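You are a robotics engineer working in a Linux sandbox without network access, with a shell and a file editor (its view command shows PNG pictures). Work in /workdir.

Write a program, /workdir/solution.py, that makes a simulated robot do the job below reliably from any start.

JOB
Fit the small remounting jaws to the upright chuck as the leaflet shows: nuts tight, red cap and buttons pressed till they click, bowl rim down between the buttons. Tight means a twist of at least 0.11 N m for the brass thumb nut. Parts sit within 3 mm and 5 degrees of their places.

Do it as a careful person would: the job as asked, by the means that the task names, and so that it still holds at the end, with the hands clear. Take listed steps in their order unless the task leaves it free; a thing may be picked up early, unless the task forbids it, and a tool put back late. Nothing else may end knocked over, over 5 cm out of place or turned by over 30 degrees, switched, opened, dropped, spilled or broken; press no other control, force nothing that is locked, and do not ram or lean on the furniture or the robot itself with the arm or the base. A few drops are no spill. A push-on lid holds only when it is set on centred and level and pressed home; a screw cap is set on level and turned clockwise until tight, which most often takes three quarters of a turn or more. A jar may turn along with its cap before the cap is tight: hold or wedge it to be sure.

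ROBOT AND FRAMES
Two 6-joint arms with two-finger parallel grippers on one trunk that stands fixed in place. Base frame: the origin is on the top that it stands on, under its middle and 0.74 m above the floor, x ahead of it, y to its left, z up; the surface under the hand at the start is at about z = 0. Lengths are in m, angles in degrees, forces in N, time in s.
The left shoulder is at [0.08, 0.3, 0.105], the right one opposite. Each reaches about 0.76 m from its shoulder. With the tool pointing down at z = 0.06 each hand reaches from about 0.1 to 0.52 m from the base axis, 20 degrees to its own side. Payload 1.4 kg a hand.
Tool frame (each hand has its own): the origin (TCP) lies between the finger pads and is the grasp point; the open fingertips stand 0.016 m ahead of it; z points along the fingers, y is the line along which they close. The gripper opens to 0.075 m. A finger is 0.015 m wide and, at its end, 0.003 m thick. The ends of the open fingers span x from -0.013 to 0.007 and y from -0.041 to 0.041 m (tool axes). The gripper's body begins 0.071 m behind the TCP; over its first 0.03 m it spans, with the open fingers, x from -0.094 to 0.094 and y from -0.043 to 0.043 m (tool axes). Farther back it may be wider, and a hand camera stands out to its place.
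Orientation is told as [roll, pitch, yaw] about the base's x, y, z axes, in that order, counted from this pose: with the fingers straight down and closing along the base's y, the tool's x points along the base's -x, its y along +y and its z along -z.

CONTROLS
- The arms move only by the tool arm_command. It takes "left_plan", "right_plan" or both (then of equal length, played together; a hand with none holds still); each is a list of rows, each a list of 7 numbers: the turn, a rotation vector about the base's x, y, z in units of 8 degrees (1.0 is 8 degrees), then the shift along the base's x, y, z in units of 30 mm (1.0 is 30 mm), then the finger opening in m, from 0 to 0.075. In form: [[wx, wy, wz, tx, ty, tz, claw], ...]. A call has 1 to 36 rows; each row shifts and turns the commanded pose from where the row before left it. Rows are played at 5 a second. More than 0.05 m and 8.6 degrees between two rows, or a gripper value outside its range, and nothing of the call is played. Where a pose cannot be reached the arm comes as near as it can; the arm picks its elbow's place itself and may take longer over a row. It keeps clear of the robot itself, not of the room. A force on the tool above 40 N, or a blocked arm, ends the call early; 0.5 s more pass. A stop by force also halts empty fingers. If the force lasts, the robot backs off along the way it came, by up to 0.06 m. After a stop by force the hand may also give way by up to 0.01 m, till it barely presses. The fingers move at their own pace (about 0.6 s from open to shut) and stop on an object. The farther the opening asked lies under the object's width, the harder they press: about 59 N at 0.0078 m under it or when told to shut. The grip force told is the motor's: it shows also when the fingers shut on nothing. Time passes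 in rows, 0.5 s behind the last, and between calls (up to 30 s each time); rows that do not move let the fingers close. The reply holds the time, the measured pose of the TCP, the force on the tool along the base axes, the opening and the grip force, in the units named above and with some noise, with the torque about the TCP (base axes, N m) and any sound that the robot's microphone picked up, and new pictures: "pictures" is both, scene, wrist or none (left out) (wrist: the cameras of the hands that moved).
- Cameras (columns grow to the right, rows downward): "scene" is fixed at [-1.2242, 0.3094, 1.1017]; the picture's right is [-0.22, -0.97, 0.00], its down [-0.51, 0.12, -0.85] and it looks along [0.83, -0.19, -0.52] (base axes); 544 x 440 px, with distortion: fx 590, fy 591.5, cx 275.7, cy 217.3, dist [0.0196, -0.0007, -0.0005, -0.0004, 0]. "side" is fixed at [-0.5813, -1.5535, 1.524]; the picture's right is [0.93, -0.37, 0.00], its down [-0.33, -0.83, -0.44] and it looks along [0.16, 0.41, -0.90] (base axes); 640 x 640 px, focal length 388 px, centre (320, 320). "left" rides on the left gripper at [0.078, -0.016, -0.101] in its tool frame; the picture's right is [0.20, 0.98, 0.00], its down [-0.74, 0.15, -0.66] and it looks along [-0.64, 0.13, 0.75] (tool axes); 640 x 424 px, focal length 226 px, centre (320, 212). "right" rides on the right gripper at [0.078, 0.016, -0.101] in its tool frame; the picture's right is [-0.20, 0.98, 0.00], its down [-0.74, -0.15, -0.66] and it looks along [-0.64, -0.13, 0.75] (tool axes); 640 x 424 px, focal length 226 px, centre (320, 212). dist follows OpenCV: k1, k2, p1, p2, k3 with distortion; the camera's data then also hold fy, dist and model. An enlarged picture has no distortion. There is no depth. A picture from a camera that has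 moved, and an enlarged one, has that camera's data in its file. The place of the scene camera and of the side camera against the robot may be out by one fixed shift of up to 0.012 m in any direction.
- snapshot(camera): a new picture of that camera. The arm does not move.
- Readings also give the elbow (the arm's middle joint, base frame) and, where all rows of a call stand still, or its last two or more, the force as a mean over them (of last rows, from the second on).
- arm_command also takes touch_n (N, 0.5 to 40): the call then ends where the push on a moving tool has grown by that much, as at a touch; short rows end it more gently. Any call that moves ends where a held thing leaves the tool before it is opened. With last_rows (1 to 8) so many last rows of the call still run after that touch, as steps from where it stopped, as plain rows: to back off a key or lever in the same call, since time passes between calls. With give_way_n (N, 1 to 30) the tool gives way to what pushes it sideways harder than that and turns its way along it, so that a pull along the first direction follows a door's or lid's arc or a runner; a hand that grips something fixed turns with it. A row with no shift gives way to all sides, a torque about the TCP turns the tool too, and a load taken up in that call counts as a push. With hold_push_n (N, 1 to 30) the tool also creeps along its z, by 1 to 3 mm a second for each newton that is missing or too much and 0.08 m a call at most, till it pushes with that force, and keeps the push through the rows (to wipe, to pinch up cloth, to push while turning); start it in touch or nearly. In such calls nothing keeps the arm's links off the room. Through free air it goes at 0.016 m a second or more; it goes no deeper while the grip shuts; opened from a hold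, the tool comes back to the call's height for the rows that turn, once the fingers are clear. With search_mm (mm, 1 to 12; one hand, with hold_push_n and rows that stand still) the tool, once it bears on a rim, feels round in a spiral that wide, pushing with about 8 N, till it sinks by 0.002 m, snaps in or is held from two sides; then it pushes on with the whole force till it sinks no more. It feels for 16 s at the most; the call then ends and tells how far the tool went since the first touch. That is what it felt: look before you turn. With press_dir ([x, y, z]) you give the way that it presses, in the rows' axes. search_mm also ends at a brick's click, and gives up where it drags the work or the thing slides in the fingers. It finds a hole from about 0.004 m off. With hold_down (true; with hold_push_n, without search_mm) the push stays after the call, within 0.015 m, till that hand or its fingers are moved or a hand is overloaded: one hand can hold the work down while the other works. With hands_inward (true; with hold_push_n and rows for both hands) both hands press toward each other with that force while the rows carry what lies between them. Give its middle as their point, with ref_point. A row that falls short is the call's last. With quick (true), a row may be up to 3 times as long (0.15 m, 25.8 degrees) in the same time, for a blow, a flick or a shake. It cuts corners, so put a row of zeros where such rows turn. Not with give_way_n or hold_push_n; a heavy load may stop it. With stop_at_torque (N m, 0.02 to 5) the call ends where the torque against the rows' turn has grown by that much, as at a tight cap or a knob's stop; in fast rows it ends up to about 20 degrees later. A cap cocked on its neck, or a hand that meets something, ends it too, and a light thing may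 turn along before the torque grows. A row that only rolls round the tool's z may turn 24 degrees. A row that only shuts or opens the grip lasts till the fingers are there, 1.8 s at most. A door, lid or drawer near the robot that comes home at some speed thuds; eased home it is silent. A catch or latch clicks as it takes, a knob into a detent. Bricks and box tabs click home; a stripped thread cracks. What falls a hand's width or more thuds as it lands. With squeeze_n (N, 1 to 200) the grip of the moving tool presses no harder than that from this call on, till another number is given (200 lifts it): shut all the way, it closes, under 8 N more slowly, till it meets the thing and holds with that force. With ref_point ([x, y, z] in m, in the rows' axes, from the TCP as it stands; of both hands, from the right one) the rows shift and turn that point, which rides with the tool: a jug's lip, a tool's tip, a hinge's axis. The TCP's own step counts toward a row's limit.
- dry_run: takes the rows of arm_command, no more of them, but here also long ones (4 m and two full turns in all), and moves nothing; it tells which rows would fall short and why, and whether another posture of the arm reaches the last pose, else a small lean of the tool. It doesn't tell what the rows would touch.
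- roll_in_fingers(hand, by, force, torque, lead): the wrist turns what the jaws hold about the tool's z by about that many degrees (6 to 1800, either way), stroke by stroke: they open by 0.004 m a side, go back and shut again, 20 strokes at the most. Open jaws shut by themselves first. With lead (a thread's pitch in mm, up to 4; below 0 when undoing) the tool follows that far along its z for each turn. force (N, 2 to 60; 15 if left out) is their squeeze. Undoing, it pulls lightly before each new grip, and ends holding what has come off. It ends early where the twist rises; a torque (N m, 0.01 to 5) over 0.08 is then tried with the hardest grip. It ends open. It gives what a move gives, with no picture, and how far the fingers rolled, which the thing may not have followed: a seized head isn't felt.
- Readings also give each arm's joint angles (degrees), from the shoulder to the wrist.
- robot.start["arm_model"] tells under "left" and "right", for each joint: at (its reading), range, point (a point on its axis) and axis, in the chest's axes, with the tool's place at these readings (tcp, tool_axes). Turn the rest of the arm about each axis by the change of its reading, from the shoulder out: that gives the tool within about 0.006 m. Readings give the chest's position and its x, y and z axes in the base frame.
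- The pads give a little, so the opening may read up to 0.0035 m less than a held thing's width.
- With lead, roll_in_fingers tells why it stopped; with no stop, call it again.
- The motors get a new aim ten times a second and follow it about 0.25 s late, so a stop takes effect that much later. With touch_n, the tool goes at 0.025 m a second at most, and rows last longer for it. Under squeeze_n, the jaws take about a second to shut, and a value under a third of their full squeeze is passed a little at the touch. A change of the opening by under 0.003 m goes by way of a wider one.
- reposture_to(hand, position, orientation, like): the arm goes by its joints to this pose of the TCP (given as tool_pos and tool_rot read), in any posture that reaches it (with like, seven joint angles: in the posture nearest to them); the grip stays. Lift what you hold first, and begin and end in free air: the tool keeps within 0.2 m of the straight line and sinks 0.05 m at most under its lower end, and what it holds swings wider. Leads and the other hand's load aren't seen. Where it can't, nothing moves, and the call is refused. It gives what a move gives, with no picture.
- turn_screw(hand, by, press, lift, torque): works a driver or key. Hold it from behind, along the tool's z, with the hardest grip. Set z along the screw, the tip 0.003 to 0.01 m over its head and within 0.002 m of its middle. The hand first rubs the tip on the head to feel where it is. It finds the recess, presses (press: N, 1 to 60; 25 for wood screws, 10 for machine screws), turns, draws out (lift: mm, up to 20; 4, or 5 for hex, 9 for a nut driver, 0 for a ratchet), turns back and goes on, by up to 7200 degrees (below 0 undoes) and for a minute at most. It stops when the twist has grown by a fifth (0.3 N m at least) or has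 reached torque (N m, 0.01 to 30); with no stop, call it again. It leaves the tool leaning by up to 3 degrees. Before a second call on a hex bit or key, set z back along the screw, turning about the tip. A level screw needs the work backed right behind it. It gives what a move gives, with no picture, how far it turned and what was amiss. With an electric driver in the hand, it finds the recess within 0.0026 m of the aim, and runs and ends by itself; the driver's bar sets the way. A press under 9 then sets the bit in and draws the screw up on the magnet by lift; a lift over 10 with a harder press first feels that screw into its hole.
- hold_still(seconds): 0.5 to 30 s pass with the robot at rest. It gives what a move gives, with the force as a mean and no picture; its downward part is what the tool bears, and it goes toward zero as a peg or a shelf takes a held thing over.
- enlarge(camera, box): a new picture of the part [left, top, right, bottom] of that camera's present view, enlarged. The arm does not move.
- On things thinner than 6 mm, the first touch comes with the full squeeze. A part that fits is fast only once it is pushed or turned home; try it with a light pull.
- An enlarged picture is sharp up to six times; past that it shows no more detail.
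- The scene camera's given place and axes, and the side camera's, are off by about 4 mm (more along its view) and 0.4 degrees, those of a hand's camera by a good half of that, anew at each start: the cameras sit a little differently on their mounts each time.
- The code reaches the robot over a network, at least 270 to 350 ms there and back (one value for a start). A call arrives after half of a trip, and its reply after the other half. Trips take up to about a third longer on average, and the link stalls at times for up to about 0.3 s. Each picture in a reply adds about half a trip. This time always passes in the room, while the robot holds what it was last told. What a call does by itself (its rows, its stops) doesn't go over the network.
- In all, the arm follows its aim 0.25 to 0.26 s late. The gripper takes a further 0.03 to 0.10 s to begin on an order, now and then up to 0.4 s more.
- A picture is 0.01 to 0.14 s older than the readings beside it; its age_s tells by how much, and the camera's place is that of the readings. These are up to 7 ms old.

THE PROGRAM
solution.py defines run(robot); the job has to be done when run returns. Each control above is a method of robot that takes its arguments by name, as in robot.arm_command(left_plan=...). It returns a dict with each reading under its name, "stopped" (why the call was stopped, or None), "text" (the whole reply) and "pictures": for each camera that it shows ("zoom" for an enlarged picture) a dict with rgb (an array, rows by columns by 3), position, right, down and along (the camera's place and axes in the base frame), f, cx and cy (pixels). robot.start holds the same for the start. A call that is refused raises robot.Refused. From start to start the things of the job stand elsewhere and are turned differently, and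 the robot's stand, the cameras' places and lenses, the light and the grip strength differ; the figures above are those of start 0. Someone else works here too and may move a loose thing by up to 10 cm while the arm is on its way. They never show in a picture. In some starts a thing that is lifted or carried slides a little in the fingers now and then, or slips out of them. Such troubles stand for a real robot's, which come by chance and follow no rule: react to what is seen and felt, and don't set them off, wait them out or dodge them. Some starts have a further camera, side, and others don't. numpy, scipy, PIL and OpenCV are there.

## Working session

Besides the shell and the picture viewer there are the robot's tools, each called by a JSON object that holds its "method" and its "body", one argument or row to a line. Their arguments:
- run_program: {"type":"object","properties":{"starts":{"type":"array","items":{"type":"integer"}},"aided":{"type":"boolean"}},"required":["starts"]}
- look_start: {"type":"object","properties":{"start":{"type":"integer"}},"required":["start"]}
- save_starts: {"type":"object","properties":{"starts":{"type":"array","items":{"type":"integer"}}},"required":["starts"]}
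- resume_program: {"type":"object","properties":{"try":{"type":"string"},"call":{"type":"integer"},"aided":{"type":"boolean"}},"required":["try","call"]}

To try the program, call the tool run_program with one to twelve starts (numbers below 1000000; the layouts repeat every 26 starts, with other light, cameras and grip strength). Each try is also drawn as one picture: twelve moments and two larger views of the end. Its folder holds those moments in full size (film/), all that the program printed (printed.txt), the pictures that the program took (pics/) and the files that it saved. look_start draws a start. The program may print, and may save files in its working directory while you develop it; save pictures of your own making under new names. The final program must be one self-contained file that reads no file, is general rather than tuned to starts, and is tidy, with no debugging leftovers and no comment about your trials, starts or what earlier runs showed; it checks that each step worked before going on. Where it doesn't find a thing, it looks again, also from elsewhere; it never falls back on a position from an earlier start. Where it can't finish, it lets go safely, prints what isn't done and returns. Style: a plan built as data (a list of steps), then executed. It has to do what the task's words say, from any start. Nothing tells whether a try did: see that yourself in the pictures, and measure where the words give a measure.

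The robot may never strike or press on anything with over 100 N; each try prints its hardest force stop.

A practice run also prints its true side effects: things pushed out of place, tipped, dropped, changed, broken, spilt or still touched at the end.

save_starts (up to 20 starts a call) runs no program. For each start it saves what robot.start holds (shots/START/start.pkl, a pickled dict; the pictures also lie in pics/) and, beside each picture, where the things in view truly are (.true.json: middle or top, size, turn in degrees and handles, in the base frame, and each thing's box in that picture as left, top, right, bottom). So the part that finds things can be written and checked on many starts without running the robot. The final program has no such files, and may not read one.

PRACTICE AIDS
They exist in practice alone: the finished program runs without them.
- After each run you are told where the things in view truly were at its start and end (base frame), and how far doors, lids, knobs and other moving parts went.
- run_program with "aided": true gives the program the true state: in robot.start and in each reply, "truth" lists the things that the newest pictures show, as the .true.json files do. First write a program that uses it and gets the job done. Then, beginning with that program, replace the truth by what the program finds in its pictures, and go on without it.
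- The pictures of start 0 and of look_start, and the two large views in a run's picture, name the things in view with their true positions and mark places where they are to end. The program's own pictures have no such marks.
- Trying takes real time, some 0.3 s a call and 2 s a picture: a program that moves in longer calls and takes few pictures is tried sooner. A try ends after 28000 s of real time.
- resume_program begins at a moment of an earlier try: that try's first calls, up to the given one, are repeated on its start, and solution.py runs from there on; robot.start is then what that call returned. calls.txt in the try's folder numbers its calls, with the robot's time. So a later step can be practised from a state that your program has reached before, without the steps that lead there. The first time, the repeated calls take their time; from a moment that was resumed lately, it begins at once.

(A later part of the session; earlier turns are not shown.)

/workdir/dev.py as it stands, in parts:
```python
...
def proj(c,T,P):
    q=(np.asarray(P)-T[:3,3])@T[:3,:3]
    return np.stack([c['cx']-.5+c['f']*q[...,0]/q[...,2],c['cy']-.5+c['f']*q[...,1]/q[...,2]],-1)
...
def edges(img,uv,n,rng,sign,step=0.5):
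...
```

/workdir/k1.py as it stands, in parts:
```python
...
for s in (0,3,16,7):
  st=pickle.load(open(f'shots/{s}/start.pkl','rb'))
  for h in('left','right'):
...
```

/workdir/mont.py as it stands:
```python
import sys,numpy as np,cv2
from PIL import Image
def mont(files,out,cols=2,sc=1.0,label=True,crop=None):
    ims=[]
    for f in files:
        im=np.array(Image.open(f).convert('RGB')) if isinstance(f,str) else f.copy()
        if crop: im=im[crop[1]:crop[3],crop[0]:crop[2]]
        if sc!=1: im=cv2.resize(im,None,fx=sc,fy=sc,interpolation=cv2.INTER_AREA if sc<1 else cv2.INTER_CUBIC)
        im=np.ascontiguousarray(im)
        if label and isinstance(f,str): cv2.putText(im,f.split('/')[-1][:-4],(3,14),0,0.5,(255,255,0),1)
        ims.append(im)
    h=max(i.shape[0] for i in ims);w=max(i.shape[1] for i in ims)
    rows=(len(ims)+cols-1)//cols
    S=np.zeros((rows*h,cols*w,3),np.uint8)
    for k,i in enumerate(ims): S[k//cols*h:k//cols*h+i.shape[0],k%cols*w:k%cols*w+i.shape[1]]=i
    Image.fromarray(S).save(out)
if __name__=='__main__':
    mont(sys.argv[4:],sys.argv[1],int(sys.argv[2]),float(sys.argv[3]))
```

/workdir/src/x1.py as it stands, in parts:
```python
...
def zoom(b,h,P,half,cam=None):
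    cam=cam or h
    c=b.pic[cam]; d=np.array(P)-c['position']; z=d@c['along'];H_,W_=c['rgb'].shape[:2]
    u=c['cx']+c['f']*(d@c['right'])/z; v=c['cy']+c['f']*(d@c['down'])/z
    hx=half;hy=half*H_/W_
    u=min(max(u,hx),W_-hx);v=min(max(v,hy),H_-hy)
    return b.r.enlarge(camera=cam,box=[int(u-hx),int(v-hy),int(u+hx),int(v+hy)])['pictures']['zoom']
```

View /workdir/v/a.png

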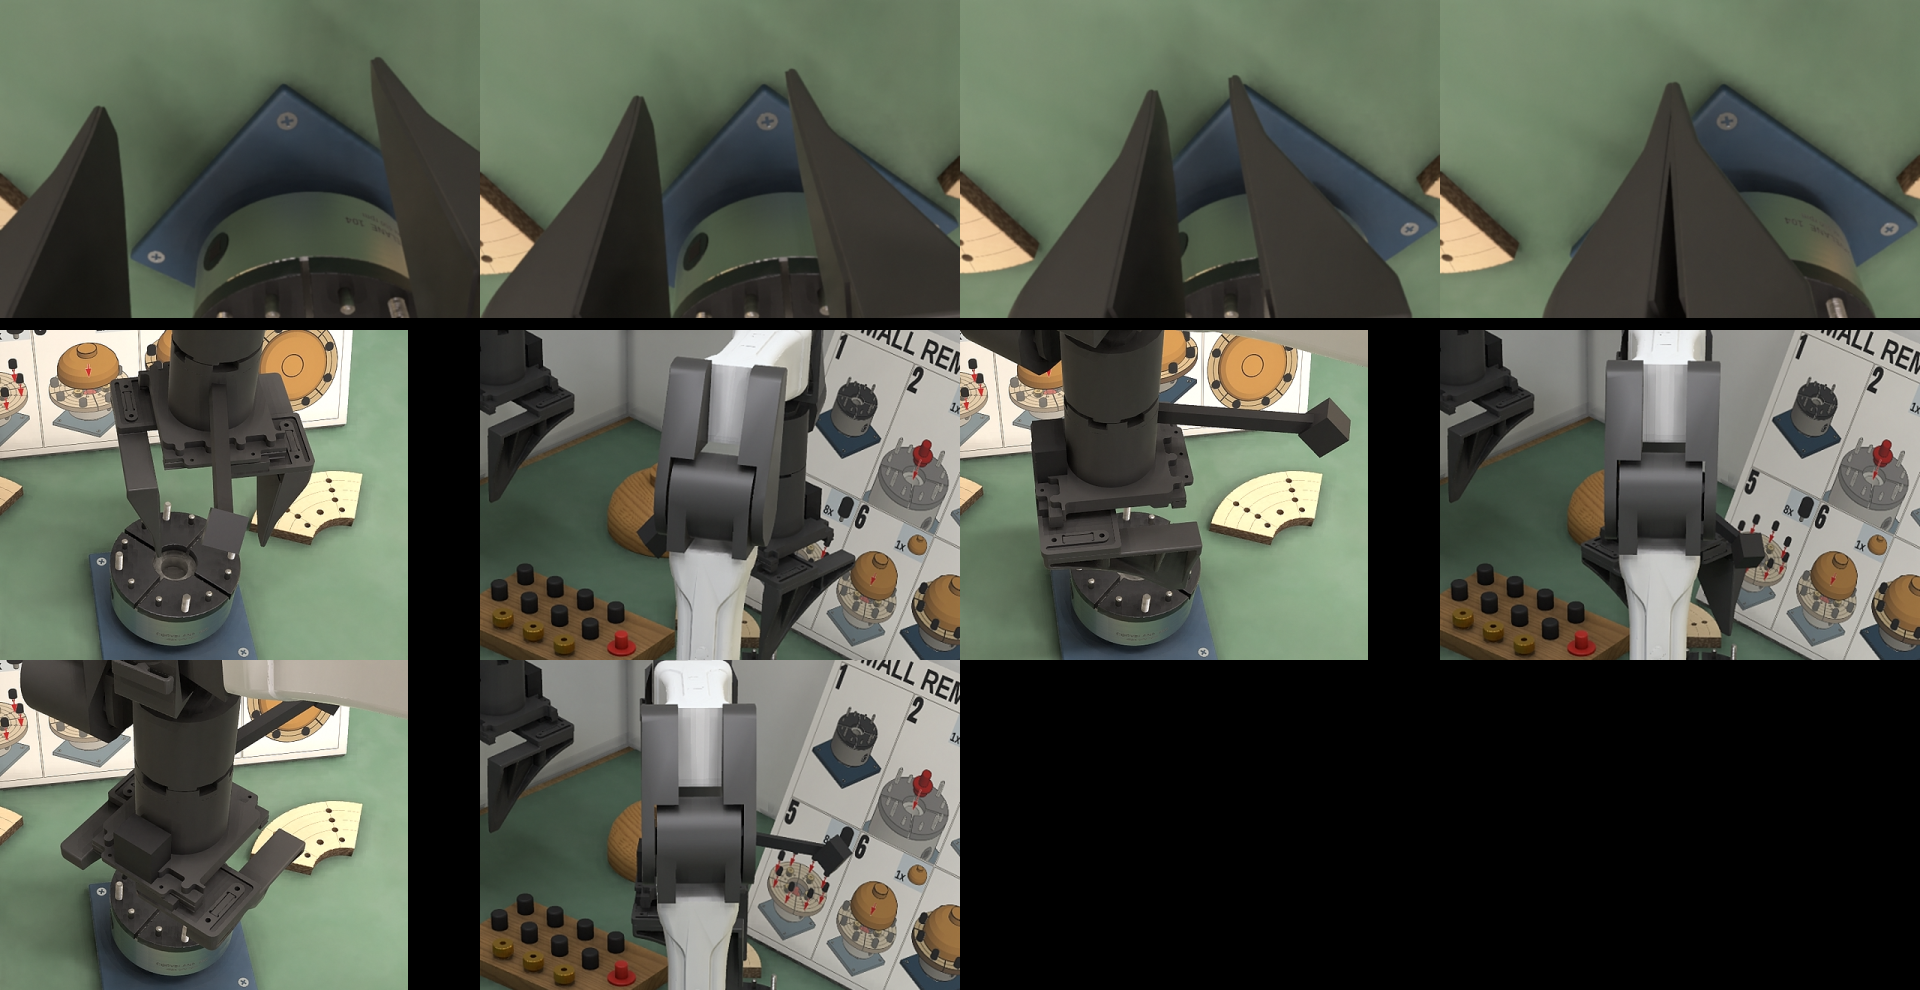

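View /workdir/v/b.png

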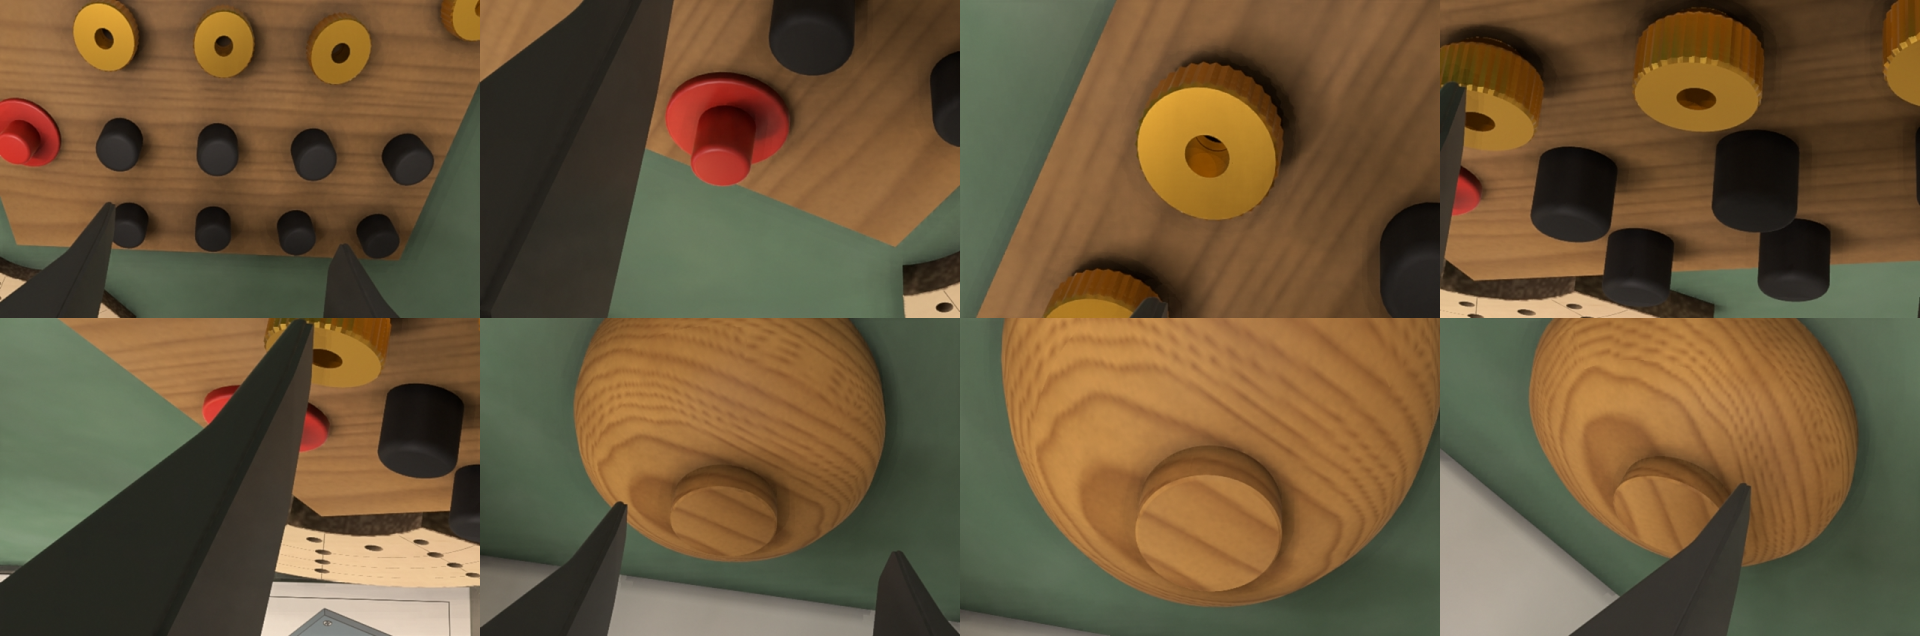

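```bash
cd /workdir; cat > g3.py <<'E'
from dev import *
from mont import mont
D=pickle.load(open('runs/008_start3/log.pkl','rb'))
def Xcam(h):
    s=1 if h=='right' else -1
    al=np.array([-.6433,-.1327*s,.7540]);ri=np.array([-.2020*s,.9794,0]);al/=np.linalg.norm(al);ri-=al*(ri@al);ri/=np.linalg.norm(ri)
    T=np.eye(4);T[:3,:3]=np.array([ri,np.cross(al,ri),al]).T;T[:3,3]=[.078,.016*s,-.101];return T
F=[d for d in D if d[0]=='fing']
c=F[0][3][0];T=Xcam('right')
def tri(a,b,g=.075):
    r=least_squares(lambda p:np.r_[proj(c,T,[p[0],-g/2-p[1],p[2]])-np.array(a)/.75,proj(c,T,[p[0],g/2+p[1],p[2]])-np.array(b)/.75],[0,0,0.],x_scale=1e-3);return r.x*1000,r.fun
print(tri((101,106),(376,58)),tri((118,137),(371,88)),tri((63,175),(425,110)))
ims=[]
for d in F[:1]+F[3:5]+F[7:]:
    print(d[2][d[1]+'_opening'],{k:v for k,v in d[3][0].items() if k in('f','cx','cy')})
    im=d[3][0]['rgb'];im=np.clip((im/255.)**.6*255*1.1,0,255).astype(np.uint8)
    for g in((1,-1) if d[2][d[1]+'_opening']>.01 else (1,)):
        u=proj(d[3][0],Xcam(d[1]),[0.003,g*d[2][d[1]+'_opening']/2,.016]).astype(int)
        x0=u[0]-60;y0=max(u[1]-30,0);cr=cv2.resize(im[y0:y0+140,x0:x0+120],None,fx=2.6,fy=2.6,interpolation=cv2.INTER_CUBIC)
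        cv2.circle(cr,(int((u[0]-x0)*2.6),int((u[1]-y0)*2.6)),2,(255,0,0),-1);ims.append(cr)
mont(ims,'v/a.png',6)
E
python3 g3.py
```

```text
(array([ 8.3881, -0.9639, 11.8649]), array([ 0.068 ,  0.3852, -0.0632, -0.3579])) (array([-0.2983, -2.6651, 10.2893]), array([-0.7255, -4.3122,  0.678 ,  4.0295])) (array([ 5.5345,  5.3996, -9.7781]), array([-0.7622, -4.7553,  0.6918,  4.3159]))
0.075 {'f': 676.3, 'cx': 320.0, 'cy': 215.0}
0.0 {'f': 676.3, 'cx': 320.0, 'cy': 215.0}
0.075 {'f': 676.3, 'cx': 320.0, 'cy': 215.0}
0.0 {'f': 676.3, 'cx': 320.0, 'cy': 215.0}
```

View /workdir/v/a.png

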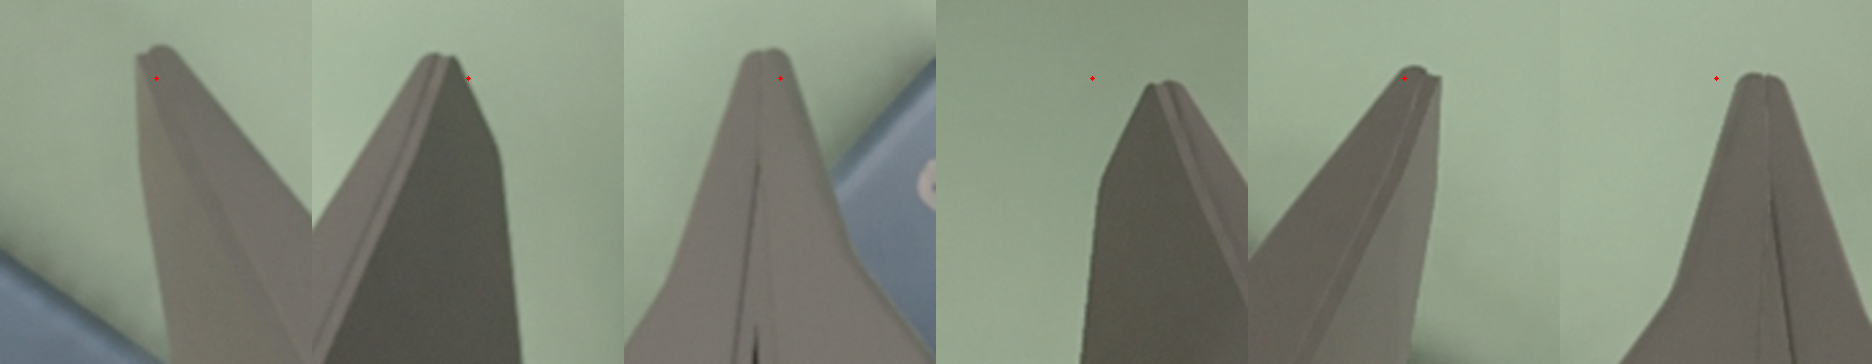

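```bash
cd /workdir; cat > g4.py <<'E'
from dev import *
from mont import mont
D=pickle.load(open('runs/008_start3/log.pkl','rb'))
def Xcam(h):
    s=1 if h=='right' else -1
    al=np.array([-.6433,-.1327*s,.7540]);ri=np.array([-.2020*s,.9794,0]);al/=np.linalg.norm(al);ri-=al*(ri@al);ri/=np.linalg.norm(ri)
    T=np.eye(4);T[:3,:3]=np.array([ri,np.cross(al,ri),al]).T;T[:3,3]=[.078,.016*s,-.101];return T
views=[];keys={}
for s in range(26):
    st=pickle.load(open(f'shots/{s}/start.pkl','rb'))
    for h in('left','right'): keys[(s,h)]=len(keys);views.append((st['pictures'][h],h,.075,keys[(s,h)]))
for d in D:
    if d[0]=='fing': views.append((d[3][0],d[1],d[2][d[1]+'_opening'],keys[(3,d[1])]))
# vertices
V=np.array([[.006,0,.016],[-.003,0,.016],[-.022,0,-.020],[.006,.003,.014],[.005,.006,-.008],[.004,.018,-.035]])
E=[(0,1,[-0,0,-1.],5),(1,2,[1.,0,0],16),(3,4,[0,-1.,0],12),(4,5,[0,-1.,0],12)]
def model(V,g,h):
    P=[];Dn=[];I=[]
    cy=.016*(1 if h=='right' else -1)
    for sg in(1,-1):
        for a,b,ins,n in E:
            if a<2 and sg*cy>g/2-.012: continue
            if a<2 and g<.03: continue
            t=np.linspace(.15,.85,n)[:,None];p=V[a]+(V[b]-V[a])*t;p=p+[0,g/2,0];m=np.array([1,sg,1])
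            P.append(p*m);Dn.append(np.tile((V[b]-V[a])*m,(n,1)));I.append(np.tile((np.array([.003,.001+g/2,-.02])*m),(n,1))-p*m if a<2 else np.tile(np.array(ins)*m,(n,1)))
        P.append(np.array([[V[0,0],sg*(g/2+.0011),V[0,2]+0]]));Dn.append(np.array([[0,1.,0]]));I.append(np.array([[0,0,-1.]]))
    return np.vstack(P),np.vstack(Dn),np.vstack(I)
off=np.zeros((len(keys),3));V0=V.copy()
def Tc(h,k,off): T=Xcam(h);T[:3,3]+=off[k];return T
for rng in(7,5,3,2,1.5,1.5):
    obs=[]
    for c,h,g,k in views:
        P,Dn,I=model(V,g,h);T=Tc(h,k,off);uv=proj(c,T,P);t=proj(c,T,P+1e-3*Dn)-uv;n=np.stack([t[:,1],-t[:,0]],1);n/=np.linalg.norm(n,axis=1)[:,None]
        n*=np.sign(((proj(c,T,P+1e-4*I)-uv)*n).sum(1))[:,None]
        o,gr=edges(c['rgb'][...,1].astype(float),uv,n,rng*c['f']/226,-np.ones(len(uv)))
        obs.append((uv+n*o[:,None],n,(gr>5*(226/c['f'])**.5)&(uv[:,0]>3)&(uv[:,0]<636)&(uv[:,1]<420)))
    def res(x):
        Vx=x[:18].reshape(6,3);of=x[18:].reshape(-1,3);r=[]
        for (c,h,g,k),(o,n,ok) in zip(views,obs): r.append((((proj(c,Tc(h,k,of),model(Vx,g,h)[0])-o)*n).sum(1))[ok]*(1 if c['f']>300 else 1))
        w=np.ones((6,3))*30;w[0,1]=w[1,1]=1e5;w[2,2]=w[5,2]=w[3,2]=w[4,2]=1e5
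        return np.r_[np.concatenate(r),((Vx-V0)*w).ravel(),of.ravel()*150,of.mean(0)*2e4]
    o=least_squares(res,np.r_[V.ravel(),off.ravel()],loss='cauchy',f_scale=.5 if rng<4 else 1.5,x_scale=1e-3,max_nfev=6)
    V=o.x[:18].reshape(6,3);off=o.x[18:].reshape(-1,3)
    print(np.median(abs(o.fun)),(V*1000).round(2).tolist(),off.std(0)*1000,off.mean(0)*1000,flush=True)
print(abs(off).max(0)*1000,off[keys[(3,'left')]],off[keys[(3,'right')]])
ims=[]
for c,h,g,k in views[-8::3]+views[-4:-3]:
    im=c['rgb'].copy()
    for u in proj(c,Tc(h,k,off),model(V,g,h)[0]): cv2.circle(im,tuple(int(round(x)) for x in u),1,(255,0,0),-1)
    ims.append(im)
mont(ims,'v/a.png',2)
E
time python3 g4.py
```

```text
0.399264299996569 [[5.63, -0.0, 14.43], [-5.64, 0.2, 15.86], [-26.73, -0.99, -20.0], [6.63, 2.73, 14.0], [5.48, 6.92, -8.01], [6.32, 16.68, -35.0]] [1.4073 1.4238 0.8353] [ 0.0566 -0.124   0.0866]
0.26127030798422796 [[6.07, 0.0, 14.72], [-6.24, 0.02, 15.25], [-31.6, -0.09, -20.0], [7.27, 2.3, 14.0], [5.62, 6.9, -8.0], [7.08, 15.93, -35.0]] [1.7258 1.3948 1.3814] [ 0.0827 -0.0837  0.1276]
0.16697287503053848 [[6.06, 0.0, 15.75], [-6.31, 0.01, 15.77], [-37.07, 1.14, -20.0], [6.21, 3.13, 14.0], [5.16, 7.6, -8.0], [6.86, 16.6, -35.0]] [2.0255 1.5148 2.2912] [ 0.1038 -0.1229  0.8138]
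0.1593426501463003 [[6.12, 0.0, 15.71], [-6.39, -0.06, 15.67], [-37.13, 1.25, -20.0], [6.28, 3.13, 14.0], [5.23, 7.5, -8.0], [6.84, 16.62, -35.0]] [2.0208 1.4873 2.2847] [ 0.1022 -0.1054  0.8226]
0.1441887614584215 [[6.08, 0.0, 15.66], [-6.45, -0.0, 15.64], [-37.16, 1.23, -20.0], [6.27, 3.14, 14.0], [5.21, 7.55, -8.0], [6.82, 16.65, -35.0]] [2.0184 1.4966 2.2831] [ 0.1046 -0.1092  0.8269]
0.10984909158949853 [[5.05, 0.0, 18.53], [-7.52, -0.12, 17.91], [-40.32, 1.3, -20.0], [4.98, 3.72, 14.0], [5.09, 7.53, -8.0], [5.8, 18.0, -35.0]] [2.0166 1.478  2.2569] [-0.8745 -0.1088  3.6833]
[7.2878 3.3506 9.1342] [-0.0005 -0.003   0.0049] [ 0.0008  0.0014 -0.0003]
real	0m58.510s
user	1m3.049s
sys	0m0.388s
```

View /workdir/v/a.png

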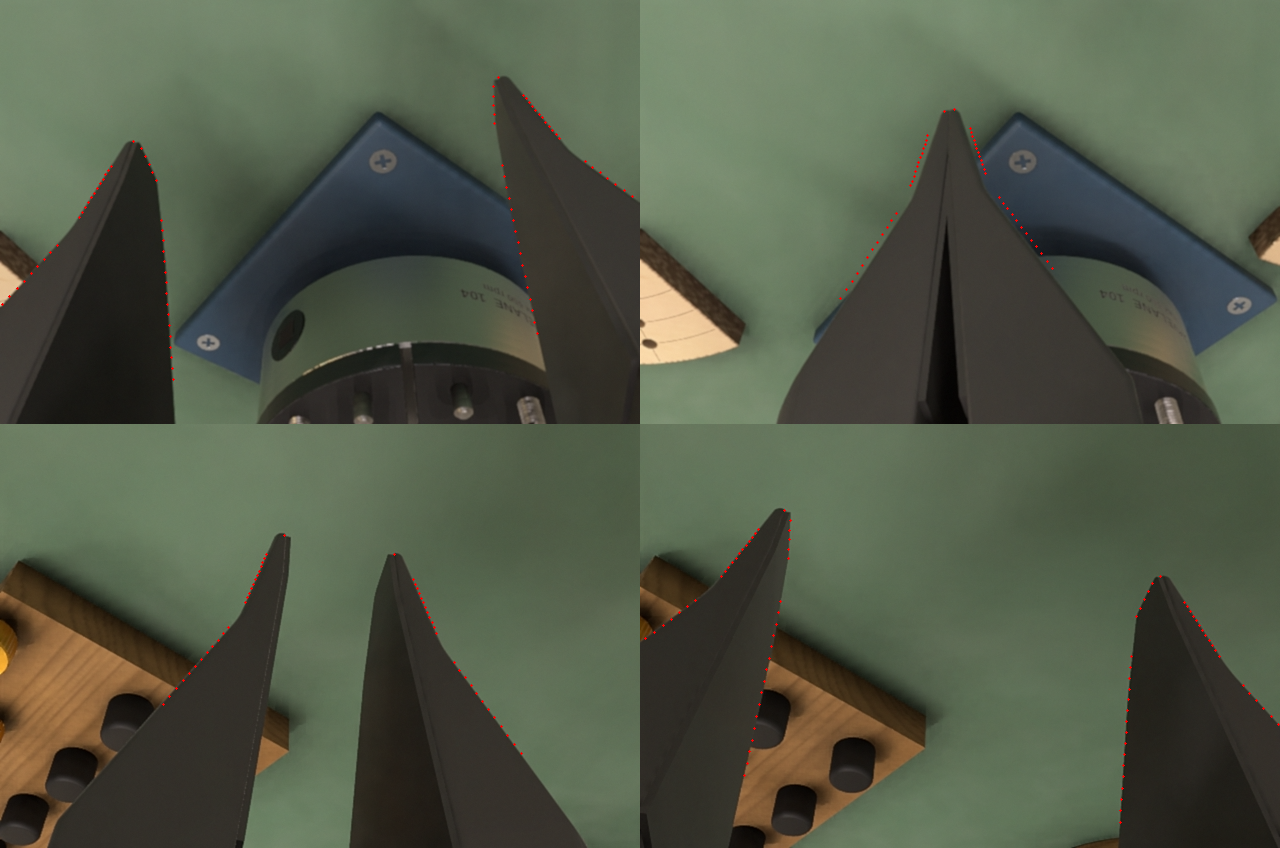

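```bash
cd /workdir; python3 - <<'E'
s=open('g4.py').read()
head=s[:s.index('off=np.zeros')]
open('g5.py','w').write(head+'''
V=np.array([[6.1,0,15.7],[-6.4,0,15.6],[-37,1.2,-20],[6.3,2.4,14],[5.2,6,-8],[6.8,15,-35]])/1000
def getobs(c,h,g,T,V,rng):
    P,Dn,I=model(V,g,h);uv=proj(c,T,P);t=proj(c,T,P+1e-3*Dn)-uv;n=np.stack([t[:,1],-t[:,0]],1);n/=np.linalg.norm(n,axis=1)[:,None]
    n*=np.sign(((proj(c,T,P+1e-4*I)-uv)*n).sum(1))[:,None]
    o,gr=edges(c['rgb'][...,1].astype(float),uv,n,rng*c['f']/226,-np.ones(len(uv)))
    return uv+n*o[:,None],n,(gr>5*(226/c['f'])**.5)&(uv[:,0]>3)&(uv[:,0]<636)&(uv[:,1]<420)
def Tc(h,o): T=Xcam(h);T[:3,3]+=o;return T
Z=views[-8:];off={'left':np.array([0,-.003,0.002]),'right':np.array([.001,.0014,-.002])};V0=V.copy()
for rng in(5,4,3,2,1.5,1):
    obs=[getobs(c,h,g,Tc(h,off[h]),V,rng) for c,h,g,k in Z]
    def res(x):
        Vx=x[:18].reshape(6,3);of=dict(left=x[18:21],right=x[21:])
        r=[(((proj(c,Tc(h,of[h]),model(Vx,g,h)[0])-o)*n).sum(1))[ok] for (c,h,g,k),(o,n,ok) in zip(Z,obs)]
        w=np.ones((6,3))*20;w[2,2]=w[5,2]=w[3,2]=w[4,2]=w[0,0]=w[0,2]=3e4;w[0,1]=w[1,1]=300
        r=np.concatenate(r)
        return np.r_[np.sign(r)*np.sqrt(np.log1p(r*r)),((Vx-V0)*w).ravel(),(Vx[1,2]-Vx[0,2])*1e3]
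    o=least_squares(res,np.r_[V.ravel(),off['left'],off['right']],x_scale=1e-3)
    V=o.x[:18].reshape(6,3);off=dict(left=o.x[18:21],right=o.x[21:])
    print(np.median(abs(o.fun)),(V*1000).round(2).tolist(),o.x[18:]*1000,flush=True)
ims=[]
for c,h,g,k in Z[::3]+Z[4:5]:
    im=c['rgb'].copy()
    for u in proj(c,Tc(h,off[h]),model(V,g,h)[0]): cv2.circle(im,tuple(int(round(x)) for x in u),1,(255,0,0),-1)
    ims.append(im)
mont(ims,'v/a.png',4,.6)
O=[]
for c,h,g,k in views[:52]:
    x=np.zeros(3)
    for rng in(8,6,4,2,1.5):
        o,n,ok=getobs(c,h,g,Tc(h,x),V,rng);P=model(V,g,h)[0]
        r=least_squares(lambda y:((proj(c,Tc(h,y),P)-o)*n).sum(1)[ok],x,loss='cauchy',f_scale=rng/5,x_scale=1e-3);x=r.x
    O.append(np.r_[x*1000,np.median(abs(r.fun))])
O=np.array(O);print(O[6:8]);print('mean',O.mean(0),np.median(O,0),'std',O.std(0),abs(O).max(0),O[::2].mean(0),O[1::2].mean(0))
print((V*1000-np.median(O,0)[:3]*[1,0,1]).round(2).tolist())
''')
E
python3 g5.py
```

```text
0.45194173273383476 [[6.1, -0.67, 15.71], [-7.77, -0.24, 17.43], [-40.37, 1.2, -20.0], [4.49, 3.46, 14.0], [4.55, 7.26, -8.01], [5.72, 17.27, -35.0]] [-1.1346 -2.9557  4.7681  0.0758  1.3666 -0.4991]
0.4350426047205155 [[6.1, -0.74, 15.71], [-8.11, -0.25, 17.59], [-40.71, 1.22, -20.0], [4.48, 3.5, 14.0], [4.36, 7.38, -8.01], [5.23, 17.74, -35.0]] [-1.4076 -2.9378  5.0279 -0.1556  1.3633 -0.2703]
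0.4299271991558835 [[6.1, -0.75, 15.71], [-8.2, -0.23, 17.58], [-40.67, 1.23, -20.0], [4.5, 3.49, 14.0], [4.35, 7.39, -8.01], [5.29, 17.7, -35.0]] [-1.3958 -2.9385  5.0183 -0.1543  1.3622 -0.2637]
0.4174580590025494 [[6.1, -0.74, 15.71], [-8.2, -0.24, 17.51], [-40.64, 1.23, -20.0], [4.54, 3.47, 14.0], [4.35, 7.4, -8.01], [5.34, 17.64, -35.0]] [-1.377  -2.9386  4.9841 -0.1371  1.3597 -0.2876]
0.3623862243037085 [[6.1, -0.74, 15.71], [-8.28, -0.2, 17.56], [-40.79, 1.28, -20.0], [4.52, 3.5, 14.0], [4.26, 7.5, -8.01], [5.23, 17.75, -35.0]] [-1.3271 -2.9593  4.9202 -0.0645  1.399  -0.4295]
0.31128899740475247 [[6.1, -0.74, 15.71], [-8.43, -0.11, 17.68], [-40.9, 1.35, -20.0], [4.35, 3.69, 14.0], [4.28, 7.53, -8.01], [5.1, 17.93, -35.0]] [-1.2048 -3.0152  4.7078  0.0466  1.4307 -0.5417]
[[-1.1282 -3.0274  4.6091  0.1016]
 [ 0.0741  1.4689  0.188   0.0789]]
mean [-1.6131 -0.1105  3.4603  0.1081] [-1.3555  0.0549  3.3988  0.1028] std [2.0216 1.4764 2.2392 0.0279] [8.0411 3.3294 8.9274 0.1726] [-1.5902 -0.3894  3.501   0.1162] [-1.6359  0.1685  3.4197  0.1   ]
[[7.46, -0.74, 12.31], [-7.07, -0.11, 14.28], [-39.54, 1.35, -23.4], [5.71, 3.69, 10.6], [5.64, 7.53, -11.4], [6.45, 17.93, -38.4]]
```

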